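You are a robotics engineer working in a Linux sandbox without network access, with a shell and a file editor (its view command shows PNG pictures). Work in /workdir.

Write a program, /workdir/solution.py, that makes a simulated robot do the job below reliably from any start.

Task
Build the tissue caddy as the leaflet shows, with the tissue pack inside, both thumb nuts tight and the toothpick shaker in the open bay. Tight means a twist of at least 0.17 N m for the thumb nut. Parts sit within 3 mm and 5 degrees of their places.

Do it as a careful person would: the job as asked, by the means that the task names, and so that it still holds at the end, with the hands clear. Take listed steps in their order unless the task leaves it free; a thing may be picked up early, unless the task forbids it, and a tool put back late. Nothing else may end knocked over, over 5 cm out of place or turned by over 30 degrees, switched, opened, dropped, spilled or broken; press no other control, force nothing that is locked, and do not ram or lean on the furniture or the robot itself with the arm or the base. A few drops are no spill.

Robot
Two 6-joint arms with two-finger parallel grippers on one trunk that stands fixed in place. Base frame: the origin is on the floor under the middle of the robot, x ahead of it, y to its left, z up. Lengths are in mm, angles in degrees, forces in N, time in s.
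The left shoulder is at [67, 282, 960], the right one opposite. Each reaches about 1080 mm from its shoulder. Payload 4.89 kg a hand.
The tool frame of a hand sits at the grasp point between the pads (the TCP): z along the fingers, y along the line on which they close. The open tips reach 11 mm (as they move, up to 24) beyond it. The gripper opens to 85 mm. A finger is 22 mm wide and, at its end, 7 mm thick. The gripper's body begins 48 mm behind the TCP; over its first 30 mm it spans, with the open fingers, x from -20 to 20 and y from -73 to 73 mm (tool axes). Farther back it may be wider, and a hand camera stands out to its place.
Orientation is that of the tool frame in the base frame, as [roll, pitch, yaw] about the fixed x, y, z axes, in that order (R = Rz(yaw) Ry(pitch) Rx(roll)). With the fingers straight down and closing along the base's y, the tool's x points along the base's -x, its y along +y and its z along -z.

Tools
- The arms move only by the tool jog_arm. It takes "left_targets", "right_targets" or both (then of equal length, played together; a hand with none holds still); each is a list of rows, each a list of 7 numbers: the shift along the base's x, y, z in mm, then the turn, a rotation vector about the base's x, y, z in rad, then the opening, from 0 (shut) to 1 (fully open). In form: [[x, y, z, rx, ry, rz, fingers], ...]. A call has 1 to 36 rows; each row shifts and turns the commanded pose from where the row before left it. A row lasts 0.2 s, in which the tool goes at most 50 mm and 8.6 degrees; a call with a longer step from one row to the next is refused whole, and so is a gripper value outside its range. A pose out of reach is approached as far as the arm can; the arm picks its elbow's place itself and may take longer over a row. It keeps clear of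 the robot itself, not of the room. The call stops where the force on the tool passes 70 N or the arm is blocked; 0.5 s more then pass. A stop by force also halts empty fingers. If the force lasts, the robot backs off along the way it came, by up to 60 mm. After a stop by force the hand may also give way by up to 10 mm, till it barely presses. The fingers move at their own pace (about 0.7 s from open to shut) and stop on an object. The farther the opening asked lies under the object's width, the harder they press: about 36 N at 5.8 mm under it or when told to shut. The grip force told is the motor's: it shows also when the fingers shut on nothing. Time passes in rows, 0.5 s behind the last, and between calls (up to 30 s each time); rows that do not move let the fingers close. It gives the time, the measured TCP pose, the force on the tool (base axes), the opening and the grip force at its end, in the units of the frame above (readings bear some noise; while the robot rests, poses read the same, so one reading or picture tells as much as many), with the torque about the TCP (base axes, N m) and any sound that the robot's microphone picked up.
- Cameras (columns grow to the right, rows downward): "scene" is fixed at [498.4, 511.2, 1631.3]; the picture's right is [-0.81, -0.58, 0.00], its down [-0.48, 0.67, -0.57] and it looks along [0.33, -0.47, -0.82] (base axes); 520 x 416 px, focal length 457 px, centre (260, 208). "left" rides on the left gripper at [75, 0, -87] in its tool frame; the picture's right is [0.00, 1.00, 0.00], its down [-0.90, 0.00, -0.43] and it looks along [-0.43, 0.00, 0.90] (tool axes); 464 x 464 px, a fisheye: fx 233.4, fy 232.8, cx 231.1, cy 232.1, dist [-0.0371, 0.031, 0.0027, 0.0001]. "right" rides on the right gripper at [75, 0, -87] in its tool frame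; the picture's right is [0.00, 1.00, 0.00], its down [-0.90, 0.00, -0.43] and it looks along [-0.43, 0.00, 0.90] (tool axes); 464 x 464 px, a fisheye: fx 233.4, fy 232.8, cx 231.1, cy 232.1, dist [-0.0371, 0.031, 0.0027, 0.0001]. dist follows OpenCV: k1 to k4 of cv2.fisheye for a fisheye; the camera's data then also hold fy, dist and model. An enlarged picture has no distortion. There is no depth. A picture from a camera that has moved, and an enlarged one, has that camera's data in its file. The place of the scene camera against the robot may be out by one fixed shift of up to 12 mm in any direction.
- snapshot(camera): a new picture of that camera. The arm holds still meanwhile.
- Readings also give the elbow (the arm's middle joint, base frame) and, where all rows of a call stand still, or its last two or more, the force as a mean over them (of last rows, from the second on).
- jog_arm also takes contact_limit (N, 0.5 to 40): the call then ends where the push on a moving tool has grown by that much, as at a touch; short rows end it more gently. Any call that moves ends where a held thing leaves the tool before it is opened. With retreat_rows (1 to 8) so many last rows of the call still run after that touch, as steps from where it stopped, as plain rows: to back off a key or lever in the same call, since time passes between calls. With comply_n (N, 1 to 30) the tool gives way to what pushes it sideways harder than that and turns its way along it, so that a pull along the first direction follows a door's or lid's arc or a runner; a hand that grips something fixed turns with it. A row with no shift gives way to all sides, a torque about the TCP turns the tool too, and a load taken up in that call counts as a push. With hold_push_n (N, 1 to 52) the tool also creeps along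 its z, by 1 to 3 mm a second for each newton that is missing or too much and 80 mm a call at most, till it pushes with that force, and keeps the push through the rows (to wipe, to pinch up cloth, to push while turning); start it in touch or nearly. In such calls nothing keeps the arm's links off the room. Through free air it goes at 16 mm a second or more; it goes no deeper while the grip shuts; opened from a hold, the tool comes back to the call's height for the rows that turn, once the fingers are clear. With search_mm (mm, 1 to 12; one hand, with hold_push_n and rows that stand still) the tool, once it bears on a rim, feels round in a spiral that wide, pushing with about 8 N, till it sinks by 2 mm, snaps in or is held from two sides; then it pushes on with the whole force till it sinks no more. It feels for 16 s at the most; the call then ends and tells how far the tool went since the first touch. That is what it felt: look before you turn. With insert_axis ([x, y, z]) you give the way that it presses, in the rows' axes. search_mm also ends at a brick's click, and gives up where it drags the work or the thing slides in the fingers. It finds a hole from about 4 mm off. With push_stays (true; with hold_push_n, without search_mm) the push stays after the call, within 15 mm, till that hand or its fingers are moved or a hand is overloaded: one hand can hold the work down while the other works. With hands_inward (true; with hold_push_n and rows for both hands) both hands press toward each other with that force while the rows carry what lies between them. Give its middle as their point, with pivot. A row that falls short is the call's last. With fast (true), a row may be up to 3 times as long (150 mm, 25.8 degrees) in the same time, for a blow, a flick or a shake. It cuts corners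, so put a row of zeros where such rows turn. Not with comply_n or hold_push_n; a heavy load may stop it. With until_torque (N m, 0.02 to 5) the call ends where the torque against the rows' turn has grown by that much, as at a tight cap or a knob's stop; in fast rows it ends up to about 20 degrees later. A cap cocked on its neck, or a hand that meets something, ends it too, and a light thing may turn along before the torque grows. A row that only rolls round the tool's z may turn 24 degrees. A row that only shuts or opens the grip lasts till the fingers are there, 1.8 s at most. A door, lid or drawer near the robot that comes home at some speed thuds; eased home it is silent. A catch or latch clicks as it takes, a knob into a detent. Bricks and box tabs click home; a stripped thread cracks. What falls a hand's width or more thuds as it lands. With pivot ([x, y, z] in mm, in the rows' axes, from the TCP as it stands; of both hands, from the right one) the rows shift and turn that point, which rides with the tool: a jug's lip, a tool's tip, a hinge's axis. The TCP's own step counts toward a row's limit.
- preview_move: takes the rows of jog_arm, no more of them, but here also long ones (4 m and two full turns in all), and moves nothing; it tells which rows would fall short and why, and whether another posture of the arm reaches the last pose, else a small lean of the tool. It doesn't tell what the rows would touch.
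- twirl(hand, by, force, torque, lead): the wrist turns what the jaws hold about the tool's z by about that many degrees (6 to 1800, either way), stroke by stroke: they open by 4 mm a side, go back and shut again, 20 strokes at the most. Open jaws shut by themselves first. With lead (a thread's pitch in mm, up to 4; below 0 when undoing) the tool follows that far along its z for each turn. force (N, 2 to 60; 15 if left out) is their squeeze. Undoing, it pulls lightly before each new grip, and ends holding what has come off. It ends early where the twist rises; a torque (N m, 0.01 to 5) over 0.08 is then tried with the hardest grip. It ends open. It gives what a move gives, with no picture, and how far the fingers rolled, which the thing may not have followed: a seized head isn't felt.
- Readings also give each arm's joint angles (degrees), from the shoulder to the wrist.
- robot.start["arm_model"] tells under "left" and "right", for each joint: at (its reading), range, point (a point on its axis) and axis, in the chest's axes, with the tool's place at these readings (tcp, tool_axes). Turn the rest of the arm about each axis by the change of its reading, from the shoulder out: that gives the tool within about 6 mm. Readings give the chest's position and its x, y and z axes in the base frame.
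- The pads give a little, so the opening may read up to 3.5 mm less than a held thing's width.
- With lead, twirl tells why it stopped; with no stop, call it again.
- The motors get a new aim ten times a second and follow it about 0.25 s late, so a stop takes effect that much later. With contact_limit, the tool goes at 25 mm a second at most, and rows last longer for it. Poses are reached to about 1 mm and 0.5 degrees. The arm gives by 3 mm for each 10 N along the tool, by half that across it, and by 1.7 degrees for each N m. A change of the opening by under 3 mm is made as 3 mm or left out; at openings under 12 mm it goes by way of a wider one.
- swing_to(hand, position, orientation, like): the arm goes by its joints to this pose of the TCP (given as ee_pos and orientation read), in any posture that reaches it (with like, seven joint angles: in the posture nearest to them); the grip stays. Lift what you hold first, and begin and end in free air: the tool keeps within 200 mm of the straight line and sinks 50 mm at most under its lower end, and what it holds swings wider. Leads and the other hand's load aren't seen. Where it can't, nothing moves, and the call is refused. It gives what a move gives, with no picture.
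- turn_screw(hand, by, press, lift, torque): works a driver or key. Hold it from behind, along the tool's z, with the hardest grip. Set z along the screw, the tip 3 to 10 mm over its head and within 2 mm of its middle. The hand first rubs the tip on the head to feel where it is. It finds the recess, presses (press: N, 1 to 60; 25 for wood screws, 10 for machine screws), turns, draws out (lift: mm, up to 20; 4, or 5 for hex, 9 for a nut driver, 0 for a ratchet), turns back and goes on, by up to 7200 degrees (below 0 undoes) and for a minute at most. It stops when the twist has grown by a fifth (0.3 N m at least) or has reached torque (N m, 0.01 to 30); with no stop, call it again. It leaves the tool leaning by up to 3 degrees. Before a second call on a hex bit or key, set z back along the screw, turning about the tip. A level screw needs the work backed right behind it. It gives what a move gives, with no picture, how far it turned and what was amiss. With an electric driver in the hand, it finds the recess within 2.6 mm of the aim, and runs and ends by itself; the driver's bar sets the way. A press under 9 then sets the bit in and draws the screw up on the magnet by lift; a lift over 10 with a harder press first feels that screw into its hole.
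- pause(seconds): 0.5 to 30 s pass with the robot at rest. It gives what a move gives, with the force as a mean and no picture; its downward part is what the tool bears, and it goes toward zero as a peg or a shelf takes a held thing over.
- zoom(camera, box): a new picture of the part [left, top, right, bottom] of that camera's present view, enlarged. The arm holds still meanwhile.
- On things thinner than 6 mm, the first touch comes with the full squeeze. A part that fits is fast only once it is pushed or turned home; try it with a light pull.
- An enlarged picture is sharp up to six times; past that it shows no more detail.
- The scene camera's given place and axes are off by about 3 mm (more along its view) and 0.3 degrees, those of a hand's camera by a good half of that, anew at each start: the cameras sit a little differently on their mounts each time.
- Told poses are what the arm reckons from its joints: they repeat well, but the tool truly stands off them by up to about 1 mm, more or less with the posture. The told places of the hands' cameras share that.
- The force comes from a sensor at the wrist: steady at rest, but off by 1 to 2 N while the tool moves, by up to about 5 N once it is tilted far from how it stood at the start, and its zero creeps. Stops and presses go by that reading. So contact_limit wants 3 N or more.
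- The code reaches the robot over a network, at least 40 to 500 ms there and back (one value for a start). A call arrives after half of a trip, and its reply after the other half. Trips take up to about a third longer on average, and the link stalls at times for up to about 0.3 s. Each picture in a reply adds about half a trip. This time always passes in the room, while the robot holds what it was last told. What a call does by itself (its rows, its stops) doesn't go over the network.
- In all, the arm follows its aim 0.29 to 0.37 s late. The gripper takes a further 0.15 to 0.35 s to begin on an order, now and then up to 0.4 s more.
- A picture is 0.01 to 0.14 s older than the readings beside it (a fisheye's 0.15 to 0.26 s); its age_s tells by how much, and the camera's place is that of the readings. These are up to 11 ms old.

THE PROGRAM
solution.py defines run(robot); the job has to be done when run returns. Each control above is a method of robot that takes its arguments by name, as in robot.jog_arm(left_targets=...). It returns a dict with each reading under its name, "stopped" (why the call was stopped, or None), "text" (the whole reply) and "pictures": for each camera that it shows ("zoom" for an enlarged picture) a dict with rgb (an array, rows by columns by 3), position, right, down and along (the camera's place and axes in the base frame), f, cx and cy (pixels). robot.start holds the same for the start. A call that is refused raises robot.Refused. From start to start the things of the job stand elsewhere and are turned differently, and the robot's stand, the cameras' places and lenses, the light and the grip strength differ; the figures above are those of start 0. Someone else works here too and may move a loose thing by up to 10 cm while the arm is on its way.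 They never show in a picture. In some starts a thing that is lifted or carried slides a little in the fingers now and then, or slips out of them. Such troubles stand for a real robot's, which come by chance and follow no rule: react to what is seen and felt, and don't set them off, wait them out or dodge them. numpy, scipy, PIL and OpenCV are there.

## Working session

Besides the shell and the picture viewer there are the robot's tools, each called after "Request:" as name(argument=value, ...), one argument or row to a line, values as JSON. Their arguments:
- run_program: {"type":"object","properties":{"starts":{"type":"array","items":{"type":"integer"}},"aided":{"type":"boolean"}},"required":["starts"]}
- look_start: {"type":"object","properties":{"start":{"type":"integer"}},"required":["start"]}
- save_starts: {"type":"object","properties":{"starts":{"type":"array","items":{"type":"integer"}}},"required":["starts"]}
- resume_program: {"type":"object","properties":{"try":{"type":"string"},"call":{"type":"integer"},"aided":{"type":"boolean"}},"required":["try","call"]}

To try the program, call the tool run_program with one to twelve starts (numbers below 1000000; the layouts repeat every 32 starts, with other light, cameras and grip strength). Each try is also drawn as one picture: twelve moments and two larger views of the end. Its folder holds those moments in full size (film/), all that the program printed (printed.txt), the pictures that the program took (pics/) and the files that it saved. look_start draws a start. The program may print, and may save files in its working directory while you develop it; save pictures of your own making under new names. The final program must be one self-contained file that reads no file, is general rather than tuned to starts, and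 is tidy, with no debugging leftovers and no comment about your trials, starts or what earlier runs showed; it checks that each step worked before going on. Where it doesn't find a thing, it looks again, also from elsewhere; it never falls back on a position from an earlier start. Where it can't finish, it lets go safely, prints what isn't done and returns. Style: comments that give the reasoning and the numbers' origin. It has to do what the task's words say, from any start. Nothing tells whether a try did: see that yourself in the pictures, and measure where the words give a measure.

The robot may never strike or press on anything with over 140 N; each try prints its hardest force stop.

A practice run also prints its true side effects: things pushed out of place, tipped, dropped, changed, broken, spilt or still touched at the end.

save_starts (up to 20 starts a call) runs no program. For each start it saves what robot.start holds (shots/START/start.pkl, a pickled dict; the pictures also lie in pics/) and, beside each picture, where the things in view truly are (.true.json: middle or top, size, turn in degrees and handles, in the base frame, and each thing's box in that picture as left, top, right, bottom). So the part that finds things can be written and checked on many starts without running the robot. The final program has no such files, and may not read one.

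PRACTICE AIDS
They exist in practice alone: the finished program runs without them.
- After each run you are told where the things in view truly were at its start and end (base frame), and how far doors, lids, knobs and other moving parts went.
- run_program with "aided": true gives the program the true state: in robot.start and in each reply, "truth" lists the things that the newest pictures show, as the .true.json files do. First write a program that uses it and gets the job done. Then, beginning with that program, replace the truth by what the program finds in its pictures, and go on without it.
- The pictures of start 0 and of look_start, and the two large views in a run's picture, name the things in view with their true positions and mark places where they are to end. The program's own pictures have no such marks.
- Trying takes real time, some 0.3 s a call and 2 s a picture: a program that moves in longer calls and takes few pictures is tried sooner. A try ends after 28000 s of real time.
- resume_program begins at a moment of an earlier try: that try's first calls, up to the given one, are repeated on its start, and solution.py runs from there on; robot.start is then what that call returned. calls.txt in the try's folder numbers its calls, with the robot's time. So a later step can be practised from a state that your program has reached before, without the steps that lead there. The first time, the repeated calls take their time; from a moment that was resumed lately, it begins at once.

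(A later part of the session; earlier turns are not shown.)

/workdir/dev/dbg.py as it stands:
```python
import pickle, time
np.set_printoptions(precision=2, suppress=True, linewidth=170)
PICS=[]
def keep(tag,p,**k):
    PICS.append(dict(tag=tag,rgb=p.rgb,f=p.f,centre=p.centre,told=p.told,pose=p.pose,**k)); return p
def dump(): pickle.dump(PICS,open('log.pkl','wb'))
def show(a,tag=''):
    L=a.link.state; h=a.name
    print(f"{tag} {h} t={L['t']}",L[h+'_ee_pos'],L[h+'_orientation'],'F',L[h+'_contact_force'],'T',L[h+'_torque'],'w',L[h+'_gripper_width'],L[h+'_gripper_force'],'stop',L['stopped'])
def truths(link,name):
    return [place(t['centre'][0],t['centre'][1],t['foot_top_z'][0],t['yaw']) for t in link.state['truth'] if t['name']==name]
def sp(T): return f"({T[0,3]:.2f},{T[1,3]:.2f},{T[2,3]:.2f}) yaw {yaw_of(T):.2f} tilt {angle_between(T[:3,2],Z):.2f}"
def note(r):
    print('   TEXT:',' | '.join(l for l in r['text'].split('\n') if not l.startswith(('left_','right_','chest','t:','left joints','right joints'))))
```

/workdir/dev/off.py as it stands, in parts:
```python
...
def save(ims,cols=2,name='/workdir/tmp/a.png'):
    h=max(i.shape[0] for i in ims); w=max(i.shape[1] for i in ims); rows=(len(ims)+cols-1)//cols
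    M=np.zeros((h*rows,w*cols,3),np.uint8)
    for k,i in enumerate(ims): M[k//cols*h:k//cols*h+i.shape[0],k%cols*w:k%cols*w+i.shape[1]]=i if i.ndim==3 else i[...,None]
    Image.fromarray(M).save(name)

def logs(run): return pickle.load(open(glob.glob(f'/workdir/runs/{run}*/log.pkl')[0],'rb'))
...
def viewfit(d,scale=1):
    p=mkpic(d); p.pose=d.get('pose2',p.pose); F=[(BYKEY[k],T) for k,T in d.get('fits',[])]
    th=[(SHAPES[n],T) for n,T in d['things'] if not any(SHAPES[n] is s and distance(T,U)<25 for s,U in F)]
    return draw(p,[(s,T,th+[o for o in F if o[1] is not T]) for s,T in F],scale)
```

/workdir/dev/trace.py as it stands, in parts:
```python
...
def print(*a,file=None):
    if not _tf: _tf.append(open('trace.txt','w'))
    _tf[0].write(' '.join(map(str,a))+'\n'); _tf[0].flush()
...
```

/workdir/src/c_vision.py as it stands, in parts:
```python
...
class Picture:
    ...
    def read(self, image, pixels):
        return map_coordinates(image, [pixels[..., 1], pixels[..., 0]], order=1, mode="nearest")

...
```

View /workdir/runs/021_start33/film.png

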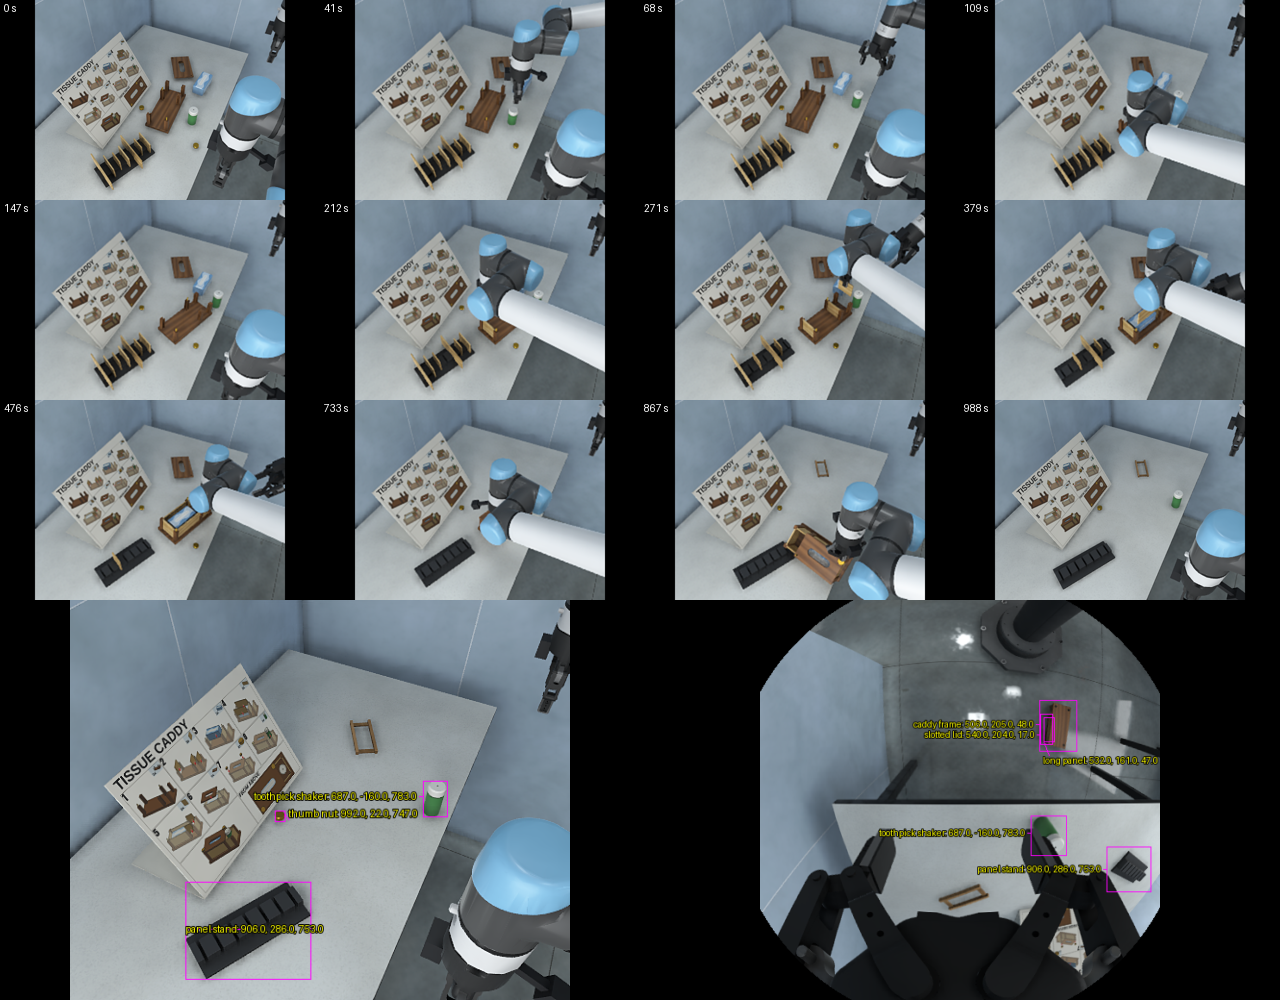

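```bash
cd /workdir && grep -v "!! truth" runs/021_start33/trace.txt | cut -c1-330 | awk '/fit_nut/{f=1} f' | head -60
```

```text
[296 559s] fit_nut thumb nut 
   grasp thumb nut  33.0   left [690.69  90.11 766.7 ] (-21.40369421390496, array([-0., -0.,  0.])) goal (771.60,104.32,826.00) yaw 10.06 tilt 0.00
      best brass36 p[91] 1.00 n28 d [-1.47  0.16  0.16  0.   -0.   -3.66]
  [302 574s] opening 0.0 left [688.9, 90.1, 767.0] [-179.9, -0.1, 158.9] F [-0.4, -0.1, 0.2] T [0.06, -0.06, 0.01] w 22.4 21.7
      best brass32 p[92] 0.90 n28 d [ 0.21 -0.05  0.03 -0.01  0.    0.04]
      best brass12 p[93] 0.86 n24 d [ 2.97  0.34  0.   -0.    0.    0.  ]
   [307 585s] settled [-0.12 -0.05  0.1   0.1   0.1  -0.31]
    [308 587s] jog_arm >> stopped in row 7 (left hand): TOUCH
  [308 587s] lower left 14.0 -> 10.7 left [775.2, 104.7, 860.2] [-179.9, -0.1, -53.7] F [-1.0, 0.1, 0.0] T [0.06, -0.12, 0.02] w 22.4 21.9
  [308 587s] touch left [775.2, 104.7, 860.2] [-179.9, -0.1, -53.7] F [-1.0, 0.1, 0.0] T [0.06, -0.12, 0.02] w 22.4 21.9
  [309 595s] turned left [775.3, 105.2, 858.0] [-179.9, -0.2, 34.1] F [-0.3, 0.3, 0.4] T [0.0, -0.09, 0.03] w 22.4 22.0
  [310 596s] pull left [775.3, 105.2, 858.0] [-179.9, -0.2, 34.0] F [-0.5, 0.2, 0.4] T [-0.01, -0.1, 0.02] w 22.4 22.4
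  [311 598s] pull left [775.3, 105.2, 858.0] [-179.9, -0.1, 34.0] F [-0.6, 0.0, -2.6] T [-0.01, -0.1, 0.01] w 22.4 21.9
  [312 599s] pull left [775.4, 105.0, 858.5] [-179.8, -0.2, 34.0] F [-0.4, -1.2, -4.0] T [0.03, -0.08, 0.01] w 22.4 22.0
  [313 601s] pull left [775.4, 104.3, 860.0] [-179.7, -0.2, 34.0] F [-0.8, -1.2, -4.2] T [0.08, -0.11, -0.02] w 22.4 21.6
  [315 604s] opening 33.0 left [775.0, 104.7, 858.7] [-179.9, -0.1, 34.0] F [-0.4, -0.1, 0.1] T [0.06, -0.07, 0.0] w 32.8 0.0
    [317 668s] twirl >> fingers rolled: 920.0 | strokes: 6
  [317 668s] twirl left [773.7, 104.8, 854.1] [-179.5, -0.7, 14.1] F [-0.7, -0.2, 0.1] T [0.05, -0.11, 0.01] w 34.3 0.1
  [318 669s] opening 33.0 left [773.7, 104.8, 854.2] [-179.5, -0.7, 14.1] F [-0.4, -0.3, 0.1] T [0.07, -0.06, 0.01] w 34.3 0.0
    [320 732s] twirl >> fingers rolled: 900.0 | strokes: 6
  [320 732s] twirl left [775.0, 104.4, 852.3] [-179.5, -0.8, 14.3] F [-0.8, -0.1, -0.1] T [0.02, -0.13, 0.01] w 34.8 0.1
  [321 734s] opening 33.0 left [775.0, 104.4, 852.3] [-179.5, -0.8, 14.3] F [-0.8, 0.0, -0.1] T [0.02, -0.12, 0.01] w 34.8 0.1
    [323 761s] twirl >> fingers rolled: 140.0 | strokes: 3 | stopped: it turns too hard, or the strokes slip, at about 0.23 N m
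  [323 761s] twirl left [774.6, 104.2, 853.0] [180.0, 0.2, 54.8] F [-0.9, 0.1, 0.1] T [-0.01, -0.14, 0.01] w 34.1 0.1
  [324 762s] opening 33.0 left [774.6, 104.2, 853.0] [180.0, 0.2, 54.8] F [-0.9, 0.0, 0.0] T [0.02, -0.13, 0.01] w 34.1 0.0
      best brass36 p[95, 94] 0.60 n34 d [-0.19 -1.24 -2.01  0.36  0.09  0.01]
      fit walnut273 p[95, 94] 0.95 n93 d [-0.07 -0.75  0.38 -0.04  0.07 -0.36] [-1.05  0.02 -1.56  0.01  0.03 -0.07]
      fit brass36 p[95, 94] 0.43 n23 d [-1.96 -2.08 -7.42 -0.52 -0.38 -0.03] 
   MISFIT thumb nut [-3.26 -2.12 -9.74 -0.19 -0.33  0.34]
trying again: the thumb nut isn't down on the lid
[329 771s] recover 
[329 771s] find_again frame
      best walnut273 p[96, 97] 0.97 n166 d [-0.62  0.44  0.55 -0.   -0.02 -0.17]
   found (775.67,-8.01,740.00) yaw -110.47 tilt 0.00
[334 787s] find_again thumb nut
      best brass36 p[98, 99] 0.89 n51 d [ 2.79  2.95  8.99 -6.5  -2.04  0.57]
   found (775.26,103.53,825.52) yaw 10.53 tilt 7.05
[339 799s] fit_nut thumb nut 
   grasp thumb nut  33.0   left [774.13 106.61 852.02] (-19.543119627085872, array([-6.62, -2.43,  0.  ])) goal (774.91,104.35,826.00) yaw 9.53 tilt 0.00
      best brass36 p[100] 0.78 n21 d [-0.46 -0.04  0.19  0.   -0.    6.05]
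  [344 810s] opening 0.0 left [773.3, 106.6, 852.2] [-174.7, 4.1, 160.5] F [-1.6, -1.4, 0.6] T [0.11, -0.14, 0.06] w 23.1 22.2
      best brass32 p[101] 0.57 n17 d [ 0.37 -0.44  0.01  0.01 -0.    2.58]
    [347 819s] jog_arm >> stopped in row 27 (left hand): the held thing left the tool; the commanded pose is now the measured one
trying again: the left arm was stopped: stopped in row 27 (left hand): the held thing left the tool; the commanded pose is now the measured one
[347 819s] recover 
[348 820s] find_again frame
    [349 823s] jog_arm >> heard: thud | stopped in row 10 (left hand): the held thing left the tool; the commanded pose is now the measured one
trying again: the left arm was stopped: stopped in row 10 (left hand): the held thing left the tool; the commanded pose is now the measured one
[349 823s] recover 
  [350 825s] opening 33.0 left [642.7, 236.0, 969.7] [-179.3, -0.2, -125.1] F [-0.4, -0.1, 0.3] T [0.05, -0.09, 0.01] w 32.8 0.1
[350 825s] find_again frame
      best walnut273 p[102, 103] 0.14 n25 d [-14.45  11.76   0.03   0.    -0.     0.41]
      locate walnut273 p[102, 103] ['747,185,740,-34 s0.69 0.88', '747,185,740,-34 s0.52 0.88', '746,186,740,146 s0.53 0.70']
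   found (746.72,185.47,740.00) yaw -34.15 tilt 0.00
[355 836s] find_again thumb nut
      best brass36 p[104, 105] 0.96 n55 d [  -7.33  -31.54 -115.02   -3.2     0.45   -0.1 ]
   found (637.18,211.35,826.18) yaw 84.94 tilt 3.58
[360 849s] fit_nut thumb nut 
   grasp thumb nut  33.0   left [636.98 213.01 852.83] (-5.0402023042294255, array([-3.56, -0.43,  0.  ])) goal (637.38,211.31,826.00) yaw 85.85 tilt 0.00
      best brass36 p[106] 0.79 n22 d [-0.46 -0.72  0.02  0.    0.   -3.19]
```

```bash
cd /workdir && for s in 32 34 35; do echo "== $s"; grep "trying again\|MISFIT\|Not done\|END\|Traceback\|Error" runs/021_start$s/trace.txt | cut -c1-200; done; echo == 33;  grep "trying again\|MISFIT" runs/021_start33/trace.txt | cut -c1-200
```

```text
== 32
   MISFIT cross panel [-0.96  0.09 -0.13  0.8  -0.09 -0.  ]
   MISFIT cross panel [-0.44  0.36 -0.12  0.06  0.06  0.08]
   MISFIT cross panel [ 0.63  0.27 -0.07  0.45 -0.12 -0.15]
   MISFIT tissue pack [5.31 4.2  2.   7.33 0.13 0.54]
trying again: the tissue pack doesn't sit in its place
   MISFIT long panel [ 0.08 -0.32 -0.08  0.01 -0.11  0.05]
   MISFIT long panel [ 0.26  0.19  0.64 -0.12  0.15 -0.15]
   MISFIT short panel [-0.04  0.01  0.12 -0.16  0.42  0.1 ]
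   MISFIT short panel [ 0.19  0.06  0.01 -0.26 -0.11  0.47]
   MISFIT lid [ 0.18 -0.67 -0.23 -0.27 -0.08 -0.08]
   MISFIT thumb nut [-0.91 -0.09  2.06 -0.02  0.9   0.22]
trying again: the thumb nut isn't where it was
   MISFIT thumb nut [ 0.06 -0.12 -0.26 -0.08 -1.34  0.22]
trying again: the shaker doesn't go home
trying again: the shaker doesn't go home
trying again: the shaker doesn't go home
trying again: the shaker doesn't go home
trying again: the shaker doesn't go home
trying again: the shaker doesn't go home
trying again: the shaker doesn't go home
Not done: the shaker and all that follows it in the leaflet, because the shaker doesn't go home.
END [511 1319s] 143 pictures, cpu 46
== 34
   MISFIT cross panel [ 0.63  0.68  0.01  1.18 -0.07 -0.09]
   MISFIT cross panel [-2.19  0.17  1.17  0.99  0.12 -0.02]
   MISFIT cross panel [-1.19 -0.09  0.12  0.02 -0.37 -0.15]
   MISFIT tissue pack [ 0.81 -2.42  1.05 -4.25 -0.43  0.6 ]
trying again: the tissue pack doesn't sit in its place
   MISFIT long panel [ 0.05 -0.24 -0.56  0.15 -0.04  0.05]
   MISFIT long panel [ 0.2  -0.08 -1.79 -0.12  0.15 -0.04]
   MISFIT short panel [ 0.17 -0.3  -0.01  0.24 -0.05 -0.21]
   MISFIT short panel [-0.06 -0.18 -2.53 -0.11  0.04  0.19]
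trying again: the short panel doesn't sit in its place
   MISFIT lid [ 0.02 -0.64 -0.16 -0.21 -0.11  0.02]
   MISFIT thumb nut [ 0.04 -0.04  0.13  0.77  0.43  0.68]
   MISFIT thumb nut [ 0.22  0.17 -0.08 -0.25  0.51  1.08]
trying again: the shaker doesn't go home
trying again: the shaker doesn't go home
trying again: the shaker can't be made out over the frame
trying again: the shaker is lost
trying again: the shaker is lost
trying again: the shaker is lost
trying again: the shaker is lost
Not done: the shaker and all that follows it in the leaflet, because the shaker is lost.
END [527 1527s] 159 pictures, cpu 38
== 35
   MISFIT cross panel [ 0.75  0.04 -0.07  0.45  0.18  0.06]
trying again: the cross panel doesn't go home
   MISFIT cross panel [-0.75  0.74  0.71 -0.1  -0.17  0.17]
   MISFIT cross panel [ 0.78 -0.    0.07 -0.08  0.12  0.31]
   MISFIT tissue pack [-0.38  2.51 -1.07 -1.15 -0.21  0.14]
   MISFIT long panel [ 0.17 -0.36 -2.45 -0.05 -0.12 -0.02]
trying again: the long panel doesn't go home
trying again: the long panel doesn't go home
trying again: the long panel doesn't go home
   MISFIT long panel [ 0.27 -0.06 -1.9  -0.15 -0.02 -0.07]
   MISFIT short panel [ 0.22  0.05 -0.02  0.39 -0.04 -0.4 ]
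   MISFIT short panel [ 0.02 -0.19 -2.4  -0.09 -0.1  -0.04]
   MISFIT lid [-0.28  1.02 -0.43 -0.33  0.09  0.01]
   MISFIT thumb nut [-0.07 -0.23 -0.47  0.11  0.55  0.42]
   MISFIT thumb nut [-0.23 -0.15  0.08 -0.86 -0.34  0.41]
trying again: the shaker can't be made out over the frame
trying again: the shaker is lost
trying again: the shaker is lost
trying again: the shaker is lost
trying again: the shaker is lost
trying again: the shaker is lost
trying again: the shaker is lost
Not done: the shaker and all that follows it in the leaflet, because the shaker is lost.
END [640 1542s] 189 pictures, cpu 44
== 33
   MISFIT cross panel [ 0.08 -0.25  0.19  0.14  0.04 -0.04]
   MISFIT cross panel [-0.53  0.04 -0.12  0.08 -0.03 -0.28]
   MISFIT cross panel [ 0.3   0.28 -1.81  1.13 -0.25 -0.01]
   MISFIT tissue pack [3.34 2.56 1.41 6.03 0.14 0.04]
trying again: the tissue pack doesn't sit in its place
   MISFIT long panel [ 0.45 -0.19 -0.27 -0.26 -0.01  0.16]
   MISFIT long panel [ 0.33  0.12 -0.13 -0.03 -0.02  0.15]
   MISFIT short panel [ 0.16 -0.16 -0.13  0.05  0.11  0.07]
   MISFIT short panel [-0.57  0.05 -0.15 -0.38  0.16  0.  ]
   MISFIT lid [ 0.02  0.92  0.19 -0.29 -0.15 -0.32]
   MISFIT thumb nut [-3.26 -2.12 -9.74 -0.19 -0.33  0.34]
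trying again: the thumb nut isn't down on the lid
trying again: the left arm was stopped: stopped in row 27 (left hand): the held thing left the tool; the commanded pose is now the measured one
trying again: the left arm was stopped: stopped in row 10 (left hand): the held thing left the tool; the commanded pose is now the measured one
trying again: the stud can't be made out
trying again: the stud can't be made out
trying again: the left arm was stopped: stopped in row 12 (left hand): the held thing left the tool; the commanded pose is now the measured one
trying again: the frame is lost
```

```bash
cd /workdir && for s in 32 34 35; do echo "== $s"; cat runs/021_start$s/trace.txt | cut -c1-250 | awk '/fit shaker/{f=1} f' | head -36; done
```

```text
== 32
[367 987s] fit shaker 
   grasp shaker  47.0   left [991.42  38.18 834.48] (-49.391627488088474, array([-22.78, -19.53,   0.  ])) goal (789.91,-11.47,756.00) yaw 99.52 tilt 0.00
      best green103 p[105] 0.62 n40 d [ 2.35 -1.33  0.93 -0.02  0.01 -0.89]
  [373 1003s] opening 34.0 left [994.3, 37.0, 833.3] [-179.7, 29.9, 131.0] F [1.1, 0.5, -1.1] T [-0.12, 0.05, -0.06] w 40.0 19.9
      best green103 p[106] 0.62 n40 d [ 0.25 -0.65  0.02  0.02 -0.04  0.47]
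      best green103 p[108, 107] 0.73 n97 d [ 0.29 -0.05 -0.69  0.63 -0.2  -0.4 ]
      fit walnut273 p[108, 107] 0.90 n186 d [ 1.73 -0.2  -0.38  0.02 -0.04  0.17] [-1.35  0.03  4.88 -0.04 -0.01  0.04]
      fit green103 p[108, 107] 0.93 n123 d [ 0.18  0.07 -1.99  0.06  0.04 -0.35] 
   in hand [ 36.65  -1.73  83.65  -7.16  29.26 -29.56] frame (779.24,62.30,740.00) yaw -80.30 tilt 0.00
   [382 1020s] settled [-0.44 -0.2   0.15  0.05 -0.03  0.12]
    [383 1023s] jog_arm >> left hand out of reach, approached as far as the arm can: row 8 (row 8: the arm would meet the other arm; short by 4.0 mm and 0.0 degrees)
  [383 1023s] lower left 89.0 -> 24.7 left [788.5, -20.2, 909.2] [179.2, 29.8, -110.9] F [0.3, 0.1, -1.0] T [0.04, 0.06, -0.01] w 40.0 20.2
trying again: the shaker doesn't go home
[383 1023s] recover 
[384 1024s] find_again frame
      !! truth shaker [524. 340. 951.] yaw 70.0 tilt 30 off [-0.9   1.23 -2.48] 0
      best walnut273 p[109, 110] 0.98 n166 d [-0.67  1.97  0.25  0.    0.   -0.59]
   found (778.57,64.28,740.00) yaw -80.90 tilt 0.00
[389 1036s] fit shaker 
      best green103 p[112, 111] 0.76 n100 d [ 0.29  0.47  2.36 -0.25 -0.18 -0.2 ]
      fit walnut273 p[112, 111] 0.89 n188 d [ 0.55 -1.95 -0.38  0.01 -0.04  0.59] [-1.36  0.02  5.11 -0.04 -0.01  0.06]
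      fit green103 p[112, 111] 0.93 n123 d [ 0.15 -0.01 -2.13 -0.05  0.07 -0.33] 
   in hand [ 36.7   -1.3   83.65  -7.32  29.13 -30.15] frame (779.12,62.33,740.00) yaw -80.30 tilt 0.00
   [395 1049s] settled [ 0.15  0.24  0.1  -0.07 -0.03  0.13]
    [396 1051s] jog_arm >> left hand out of reach, approached as far as the arm can: row 7 (row 7: the arm would meet the other arm; short by 4.0 mm and 0.0 degrees)
  [396 1051s] lower left 89.0 -> 22.3 left [788.1, -20.3, 911.4] [179.1, 29.7, -111.5] F [0.3, 0.7, -0.9] T [-0.04, 0.06, -0.02] w 40.0 20.3
trying again: the shaker doesn't go home
[396 1051s] recover 
[397 1052s] find_again frame
      !! truth shaker [524. 339. 951.] yaw 71.0 tilt 30 off [-0.49  0.16 -2.21] 0
      best walnut273 p[113, 114] 0.96 n162 d [-0.43  2.03  0.36 -0.01  0.   -0.67]
   found (778.69,64.36,740.00) yaw -80.97 tilt 0.00
[402 1064s] fit shaker 
      best green103 p[116, 115] 0.65 n86 d [-0.49 -0.04  2.81 -0.36  0.21 -0.26]
      fit walnut273 p[116, 115] 0.87 n185 d [ 0.57 -2.28 -0.48  0.01 -0.04  0.63] [-1.89 -0.31  5.1  -0.04 -0.03  0.05]
      fit green103 p[116, 115] 0.94 n124 d [ 0.8  -0.15 -2.37  0.06 -0.09 -0.14] 
== 34
[348 1075s] fit shaker 
   grasp shaker  47.0   left [666.73 266.47 817.92] (6.132915003163101, array([ 0., -0.,  0.])) goal (817.84,3.06,756.00) yaw -7.63 tilt 0.00
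      best green103 p[97] 0.67 n36 d [-1.05 -0.68  0.12  0.01 -0.01  0.83]
  [354 1093s] opening 34.0 left [666.2, 266.3, 818.1] [-180.0, 0.0, -173.5] F [-0.2, -0.4, 0.5] T [0.03, -0.05, 0.03] w 39.3 17.8
      best green103 p[98] 0.52 n31 d [ 2.08  0.74  0.01 -0.02 -0.01  0.64]
      best green103 p[100, 99] 0.74 n86 d [-2.56  0.39 -1.17 -0.17  1.48 -0.85]
      fit walnut273 p[100, 99] 0.65 n104 d [-3.11  1.04 -0.12  0.   -0.02 -0.12] [ 2.52  2.08  0.3  -0.05  0.05  0.  ]
      fit green103 p[100, 99] 0.92 n109 d [ 2.98 -0.67 -2.62  0.23 -0.67 -0.19] 
   in hand [-0.26 -0.26 74.2   0.07  0.83 -0.67] frame (740.40,14.05,740.00) yaw -7.75 tilt 0.00
   [361 1109s] settled [-0.2   0.16 -0.21 -0.12 -0.17  0.18]
    [362 1115s] jog_arm >> stopped in row 23 (left hand): TOUCH
  [362 1115s] lower left 89.0 -> 83.3 left [813.6, 4.3, 834.1] [179.9, 1.0, 171.4] F [0.0, -0.2, 0.6] T [-0.03, -0.06, 0.0] w 39.3 18.0
trying again: the shaker doesn't go home
[362 1115s] recover 
[363 1118s] find_again frame
      best walnut273 p[101, 102] 0.84 n198 d [ 4.36 -0.29  0.43 -0.01  0.    0.32]
   found (744.76,13.76,740.00) yaw -7.43 tilt 0.00
[368 1134s] fit shaker 
      !! truth shaker [821.   4. 896.] yaw 51.0 tilt 0 off [ 2.03  0.47 -4.01] 0
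      best green103 p[104, 103] 0.72 n83 d [-3.03  0.93  3.13 -0.36  1.45 -0.77]
      fit walnut273 p[104, 103] 0.67 n104 d [-4.48  0.43 -0.17  0.   -0.01 -0.29] [ 2.7   2.13  0.7  -0.05  0.06  0.  ]
      fit green103 p[104, 103] 0.92 n109 d [ 3.27 -0.66 -3.03  0.26 -1.14  0.03] 
   in hand [ 0.22  0.09 74.08 -0.01  1.15 -1.4 ] frame (740.28,14.19,740.00) yaw -7.73 tilt 0.00
   [378 1160s] settled [ 0.01 -0.37  0.17  0.1  -0.15 -0.13]
    [379 1165s] jog_arm >> stopped in row 23 (left hand): TOUCH
  [379 1165s] lower left 89.0 -> 82.8 left [813.5, 4.0, 834.1] [-179.9, 1.3, 171.0] F [-0.9, -0.1, 0.6] T [-0.02, -0.16, -0.03] w 39.3 17.8
trying again: the shaker doesn't go home
[379 1165s] recover 
[380 1168s] find_again frame
      !! truth shaker [543. 340. 962.] yaw 57.0 tilt 1 off [ 2.01  0.15 -6.21] 0
      best walnut273 p[105, 106] 0.82 n194 d [ 4.37 -0.43  0.45 -0.01  0.    0.28]
   found (744.65,13.76,740.00) yaw -7.45 tilt 0.00
[385 1184s] fit shaker 
      !! truth shaker [821.   4. 894.] yaw 49.0 tilt 0 off [ 2.35 -0.47 -6.02] 0
      best green103 p[108, 107] 0.62 n74 d [-3.22 -0.56  4.64  0.52  0.63  0.35]
      fit walnut273 p[108, 107] 0.83 n85 d [-2.95  0.32  0.29 -0.01  0.   -0.26] [ 2.68  0.54  0.29 -0.01  0.05 -0.03]
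== 35
[425 1116s] fit shaker 
   grasp shaker  47.0   left [677.86 219.22 817.92] (-4.838328631287588, array([-0., -0.,  0.])) goal (813.50,29.64,756.00) yaw -18.90 tilt 0.00
      !! truth tissue pack [711.  59. 781.] yaw 161.0 tilt 0 off [-3.16 -4.65  0.  ] -0
      best green103 p[111] 0.67 n36 d [-2.04  0.5   0.28 -0.   -0.02  0.65]
  [431 1131s] opening 34.0 left [676.3, 219.9, 817.4] [179.7, -0.1, 175.0] F [-0.1, -1.1, 1.2] T [0.15, -0.06, -0.02] w 39.2 20.0
      best green103 p[112] 0.62 n37 d [ 1.56  0.17  0.02 -0.02 -0.01 -0.42]
      !! truth shaker [815.  30. 887.] yaw 83.0 tilt 1 off [  1.56   0.02 -13.3 ] 0
      best green103 p[114, 113] 0.76 n93 d [-2.38  0.47 10.19  0.14  0.7  -0.55]
      fit walnut273 p[114, 113] 0.82 n130 d [-1.57 -2.67 -0.18 -0.02 -0.06  0.09] [ 1.2   0.64 -2.51 -0.02  0.04  0.03]
      fit green103 p[114, 113] 0.85 n104 d [ 1.22 -0.34 -0.05 -0.06  0.18 -0.15] 
   in hand [-1.49 -0.24 87.45  0.38  0.83 -0.86] frame (740.97,51.26,740.00) yaw -18.81 tilt 0.00
   [440 1148s] settled [-0.34  0.29 -0.17  0.19  0.23  0.23]
    [441 1153s] jog_arm >> stopped in row 23 (left hand): TOUCH
  [441 1153s] lower left 89.0 -> 84.1 left [810.0, 27.4, 846.5] [179.8, 0.6, 160.1] F [-0.3, -1.2, 1.1] T [0.15, -0.07, 0.03] w 39.2 18.2
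  [442 1155s] opening 47.0 left [810.0, 27.4, 846.6] [179.8, 0.6, 160.1] F [0.0, -1.2, 0.9] T [0.16, -0.03, 0.03] w 47.2 0.2
      best green103 p[116, 115] 0.04 n2 d [1.39 0.34 0.34 0.22 0.03 0.07]
      fit walnut273 p[116, 115] 0.85 n116 d [-0.31 -0.05  0.09 -0.   -0.02  0.02] [ 1.65 -1.44 -1.5   0.02  0.01  0.03]
      fit green103 p[116, 115] 0.04 n2 d [ 1.84  0.64  0.47  0.22 -0.14  0.04] 
trying again: the shaker can't be made out over the frame
[447 1159s] recover 
[447 1159s] find_again frame
      best walnut273 p[117, 118] 0.83 n171 d [-0.47  0.53  0.59 -0.   -0.01 -0.18]
   found (740.50,51.79,740.00) yaw -18.99 tilt 0.00
[452 1172s] find_again shaker
      best green103 p[119, 120] 0.22 n12 d [-0.  0.  0.  0.  0.  0.]
      locate green103 p[119, 120] []
      locate green103 p[121, 122] []
      locate green103 p[123, 124] []
      locate green103 p[125, 126] []
      locate green103 p[127, 128] []
trying again: the shaker is lost
[479 1224s] recover 
[479 1224s] find_again frame
      best walnut273 p[129, 130] 0.84 n177 d [ 0.11 -0.12  0.72 -0.   -0.01  0.07]
   found (740.61,51.67,740.00) yaw -18.92 tilt 0.00
[484 1235s] find_again shaker
```

```bash
cd /workdir && cat dev/off.py dev/rep.py dev/meas.py
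```

```text
import glob,pickle,time,sys
for f in sorted(glob.glob('/workdir/src/[a-y]_*.py')): exec(compile(open(f).read(),f,'exec'))
exec(open('/workdir/dev/dbg.py').read())
from PIL import Image
def mkpic(d,white=None,blockers=None):
    T=d['told']
    if white is None: white=d.get('white')
    p=Picture(dict(rgb=d['rgb'],f=d['f'],cx=d['centre'][0]+.5,cy=d['centre'][1]+.5,position=T[:3,3],right=T[:3,0],down=T[:3,1],along=T[:3,2]),white,inv(T)@d['pose'],[(gripper(d['w'],False),d['hand'])] if blockers is None else blockers)
    return p
def draw(p,items,scale=2,gam=.7):
    im=cv2.resize((255*(p.rgb/255.)**gam).astype(np.uint8),None,fx=scale,fy=scale,interpolation=cv2.INTER_CUBIC)
    def pt(q,c): cv2.circle(im,tuple(int(round(v*8)) for v in (q+.5)*scale-.5),8,c,-1,cv2.LINE_AA,3)
    for it in items:
        shape,pose=it[:2]; others=it[2] if len(it)>2 else ()
        for q in p.outline(shape,pose,others,3)[1]: pt(q,(255,0,0))
        for q in p.match_edges(shape,pose,others,2)[1]: pt(q,(0,255,0))
    return im
def wire(p,im,shape,pose,scale=2,c=(255,255,0)):
    for pc in shape.pieces:
        W=carry(pose,pc.edge_samples(3)[:,0]); W=W[(W-p.eye)@p.pose[:3,2]>10]
        for q in p.pixels(W):
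            if abs(q).max()<3000: cv2.circle(im,tuple(int(v) for v in (q+.5)*scale),1,c,-1)
def save(ims,cols=2,name='/workdir/tmp/a.png'):
    h=max(i.shape[0] for i in ims); w=max(i.shape[1] for i in ims); rows=(len(ims)+cols-1)//cols
    M=np.zeros((h*rows,w*cols,3),np.uint8)
    for k,i in enumerate(ims): M[k//cols*h:k//cols*h+i.shape[0],k%cols*w:k%cols*w+i.shape[1]]=i if i.ndim==3 else i[...,None]
    Image.fromarray(M).save(name)

def logs(run): return pickle.load(open(glob.glob(f'/workdir/runs/{run}*/log.pkl')[0],'rb'))
SHAPES={'frame':FRAME,'rack':RACK,'lid':LID,'tissue pack':PACK,'shaker':SHAKER,'thumb nut':NUT,'leaflet':LEAFLET,"lid's stand":LID_STAND,**{k+' panel':v for k,v in PANELS.items()}}
def view(d,scale=1,skip=()):
    p=mkpic(d); th=[(SHAPES[n],T) for n,T in d['things'] if n not in skip]
    return draw(p,[(s,T,[o for o in th if o[1] is not T]) for s,T in th if hasattr(s,'edges')],scale)

BYKEY={s.colour+f'{s.size:.0f}':s for s in [*SHAPES.values(),STUD,FULL_RACK,NUT_FACE] if hasattr(s,'edges')}
BYKEY['walnut274']=FRAME
def viewfit(d,scale=1):
    p=mkpic(d); p.pose=d.get('pose2',p.pose); F=[(BYKEY[k],T) for k,T in d.get('fits',[])]
    th=[(SHAPES[n],T) for n,T in d['things'] if not any(SHAPES[n] is s and distance(T,U)<25 for s,U in F)]
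    return draw(p,[(s,T,th+[o for o in F if o[1] is not T]) for s,T in F],scale)
exec(open('/workdir/dev/off.py').read())
np.set_printoptions(precision=2,suppress=True,linewidth=200)
def replies(run): return pickle.load(open(glob.glob(f'/workdir/runs/{run}*/replies.pkl')[0],'rb'))
class Fake:
    def __init__(s,start): s.start=start
def bench_at(run,k,cls=None):
    """bench as known at picture k"""
    R=replies(run); d=logs(run)[k]; b=(cls or Builder)(Fake(R[0][1])); b.link.state.update(R[d['call']][1]); nuts=list(b.nuts); b.rack.shape=RACK
    for n,T in d['things']:
        if n.endswith(' panel'): t=new_panel(n.split()[0]); b.panels.append(t)
        elif n=='thumb nut': t=nuts.pop(0)
        else: t=next(t for t in b.things() if t.name==n)
        t.put_at(T)
    b.edge=592
    return b
exec(open('/workdir/dev/off.py').read())
np.set_printoptions(precision=2,suppress=True,linewidth=200)
def pairs(runs):
    for r in runs:
        L=logs(r)
        for k in range(len(L)-1):
            a,b=L[k],L[k+1]
            if len(a.get('fits',[]))==2 and a['fits'][0][0].startswith('walnut27') and b['call']==a['call']+1 and a['arm']!=b['arm'] and a['fits'][1][0].startswith('pine'): yield r,k,a,b
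def job(x):
    r,k,a,b=x
    own=mkpic(a,blockers=[(gripper(a['w'],False),a['hand']),(gripper(b['w']),b['hand'])]); side=mkpic(b,blockers=[(gripper(b['w'],False),b['hand']),(gripper(a['w']),a['hand'])])
    th=[(SHAPES[n],T) for n,T in a['things']]; S=BYKEY[a['fits'][1][0]]
    H=min([T for s,T in th if s is S],key=lambda T:distance(T,a['hand'])); F=th[0][1]
    fr=Fit(FRAME,place(*F[:2,3],740,yaw_of(F)),(10,10,.7,.1,.1,5)); he=Fit(S,H,(10,1,10,.3,10,.15),a['hand']@shift(z=14))
    c=fit_outlines([fr,he],[own,side],[o for o in th[1:] if o[1] is not H],(16,8,4,2),shaky=[side],shake=(1.5,1.5,1.5,.1,.1,.1))
    old=inv(a['fits'][0][1])@a['fits'][1][1]; new=inv(fr.pose)@he.pose
    return r,k,np.r_[fr.pose[2,3]-740,steps_of(c)[:3],fr.share,he.share,steps_of(inv(old)@new)]
if __name__=='__main__':
    from multiprocessing import Pool
    out=Pool(2).map(job,list(pairs([f'020_start{s}' for s in range(32,44)])))
    A=np.array([o[2] for o in out]); print(len(A),'z cam(3) shares change(6)\n',A.mean(0),'\n',A.std(0))
    for r,k,v in out:
        if abs(v[6])>1 or abs(v[7])>.3 or abs(v[3])>3.5: print(r[-2:],k,v)
```

```bash
cd /workdir && cat > /tmp/v.py <<'E'
exec(open('/workdir/dev/off.py').read())
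ims=[]
for a in sys.argv[1:]:
    r,ks=a.split(':'); L=logs(r)
    for k in ks.split(','): ims.append(viewfit(L[int(k)]))
print([i.shape for i in ims])
save(ims,cols=2 if len(ims)<=4 else 3)
E
cp /tmp/v.py dev/v.py; python3 dev/v.py 021_start34:99,100 021_start35:115,116
```

```text
[(464, 464, 3), (464, 464, 3), (464, 464, 3), (464, 464, 3)]
```

View /workdir/tmp/a.png

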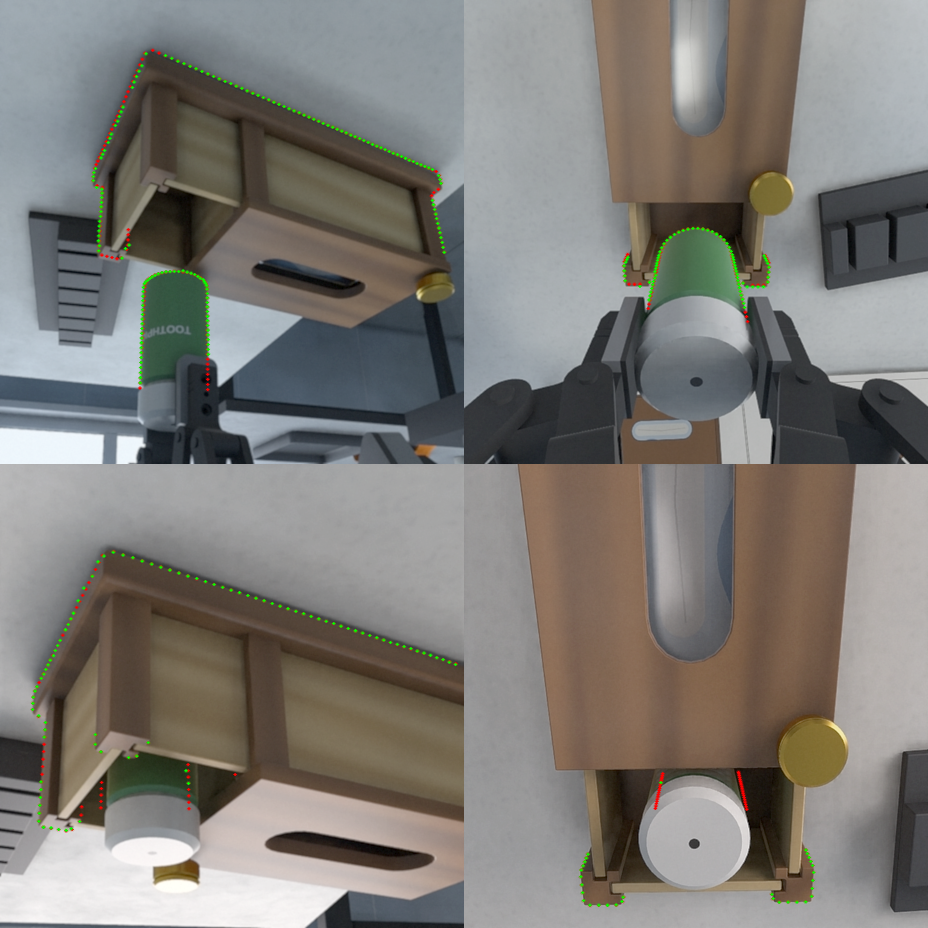

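```bash
cd /workdir && grep -n "tissue pack" -A14 runs/021_start32/trace.txt | sed -n 1,40p | cut -c1-220; python3 - <<'E'
exec(open('/workdir/dev/off.py').read())
L=logs('021_start34'); 
def crop(im,x,y,r,s): return cv2.resize(im[max(y-r,0):y+r,max(x-r,0):x+r],None,fx=s,fy=s,interpolation=cv2.INTER_CUBIC)
g=lambda im:(255*(im/255.)**.6).astype(np.uint8)
ims=[crop(g(L[99]['rgb']),175,345,93,2.5),g(L[97]['rgb'])]
L=logs('021_start33'); ims+=[viewfit(L[94]),viewfit(L[95])]
save(ims)
E
```

```text
90:[124 229s] fit tissue pack 
91:   grasp tissue pack  66.0   right [ 683.98 -108.49  781.07] (38.82720208307608, array([ 0., -0.,  0.])) goal (774.25,92.46,756.00) yaw 99.97 tilt 0.00
92-      best blue131 p[41] 0.83 n83 d [ 1.77 -1.25 -1.23 -0.04  0.04  0.17]
93-  [130 244s] opening 50.0 right [685.3, -109.5, 781.6] [-179.9, 0.1, -141.1] F [0.0, 0.2, 0.6] T [-0.03, 0.02, 0.0] w 56.0 20.7
94-      best blue131 p[42] 0.55 n35 d [ 0.51  0.46 -0.02  0.   -0.03 -0.3 ]
95-      best blue131 p[44, 43] 0.53 n78 d [-0.79  0.49 -0.97 -2.91  0.69  1.91]
96-      fit walnut273 p[44, 43] 0.91 n224 d [-2.08  2.09 -0.18 -0.09  0.07 -0.04] [ 1.12 -1.56 -1.88 -0.1   0.1   0.09]
97-      fit blue131 p[44, 43] 0.65 n97 d [-0.07  0.    0.97  0.07 -0.77 -1.86] 
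98-   in hand [-1.49  1.7  41.35 -2.86 -0.    0.23] frame (777.36,65.01,740.00) yaw -80.07 tilt 0.00
99-   [137 255s] settled [-0.51  0.68 -0.15  0.04 -0.02 -0.23]
100-    [138 260s] jog_arm >> stopped in row 23 (right hand): TOUCH
101-  [138 260s] lower right 89.0 -> 85.6 right [771.5, 93.6, 798.9] [-177.1, 0.0, -79.6] F [0.5, 0.2, 0.9] T [-0.02, 0.07, 0.01] w 56.0 20.6
102-  [139 262s] opening 66.0 right [771.5, 93.6, 798.9] [-177.1, 0.0, -79.6] F [0.3, 0.2, 0.1] T [-0.04, 0.05, 0.01] w 66.1 0.0
103-      best blue131 p[46, 45] 0.73 n132 d [-4.55  2.47  3.32 -1.48  6.84  0.44]
104-      fit walnut273 p[46, 45] 0.92 n289 d [ 0.34 -1.58 -0.17 -0.07  0.05 -0.03] [ 0.27 -1.08 -0.71  0.04  0.02  0.04]
105-      fit blue131 p[46, 45] 0.71 n129 d [-0.13  0.52 -1.56  0.02  0.41  0.06] 
106:   MISFIT tissue pack [5.31 4.2  2.   7.33 0.13 0.54]
107:trying again: the tissue pack doesn't sit in its place
108-[144 266s] recover 
109-[145 269s] find_again frame
110:      !! truth tissue pack [771.  93. 781.] yaw -80.0 tilt 0 off [ 3.51 -4.49 -2.  ] -0
111-      best walnut273 p[47, 48] 0.86 n340 d [ 1.92 -1.29 -0.08 -0.01 -0.02  0.1 ]
112-   found (779.62,62.14,740.00) yaw -79.99 tilt 0.00
113:[150 281s] find_again tissue pack
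114-      best blue131 p[49, 50] 0.86 n154 d [ 5.74 -2.92 -1.82  1.48 -6.51 -0.18]
115-   found (771.77,92.61,755.54) yaw 100.38 tilt 0.68
116:[154 291s] fit tissue pack 
117-[154 291s] fit long panel 
118-   grasp long panel  14.0   left [865.07 439.1  813.7 ] (12.552904776501107, array([ 0., -0.,  0.])) goal (735.02,84.73,766.00) yaw -79.99 tilt 0.00
119-      best pine152 p[51] 0.96 n158 d [-0.62 -0.27  0.05 -0.07 -0.02  0.16]
120-  [159 301s] opening 0.0 left [864.9, 439.0, 813.8] [179.5, 0.1, -167.1] F [0.1, 1.8, -0.5] T [0.01, 0.07, -0.03] w 5.2 18.4
121-      best pine152 p[52] 0.91 n107 d [ 0.22 -0.52  0.    0.08  0.03  0.19]
122-      best pine152 p[54, 53] 0.77 n199 d [ 0.06  0.7   0.34 -0.49 -0.22 -0.13]
123-      fit walnut273 p[54, 53] 0.79 n223 d [-0.47  0.56  0.08 -0.01 -0.05 -0.13] [-1.85  0.63 -0.2  -0.05  0.04 -0.  ]
124-      fit pine152 p[54, 53] 0.91 n236 d [-0.14  0.09 -1.19 -0.19  0.06 -0.09] 
125-   in hand [ 0.22  0.31 64.94 -0.14 -0.04 -0.23] frame (779.15,62.69,740.00) yaw -80.12 tilt 0.00
126-   [167 315s] settled [-0.19  0.   -0.06 -0.14  0.16 -0.14]
127-  [168 320s] lower left 77.0 -> 77.7 left [734.3, 84.5, 830.3] [180.0, -0.2, 99.8] F [-0.1, 0.4, -1.2] T [-0.07, 0.01, 0.0] w 4.9 18.3
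128-      best walnut273 p[55] 0.91 n78 d [-0.18  0.3   0.25 -0.01  0.   -0.  ]
129-  [170 322s] opening 14.0 left [734.3, 84.4, 829.6] [180.0, -0.2, 99.8] F [-0.2, -0.1, -0.2] T [0.01, -0.02, 0.01] w 14.0 0.1
```

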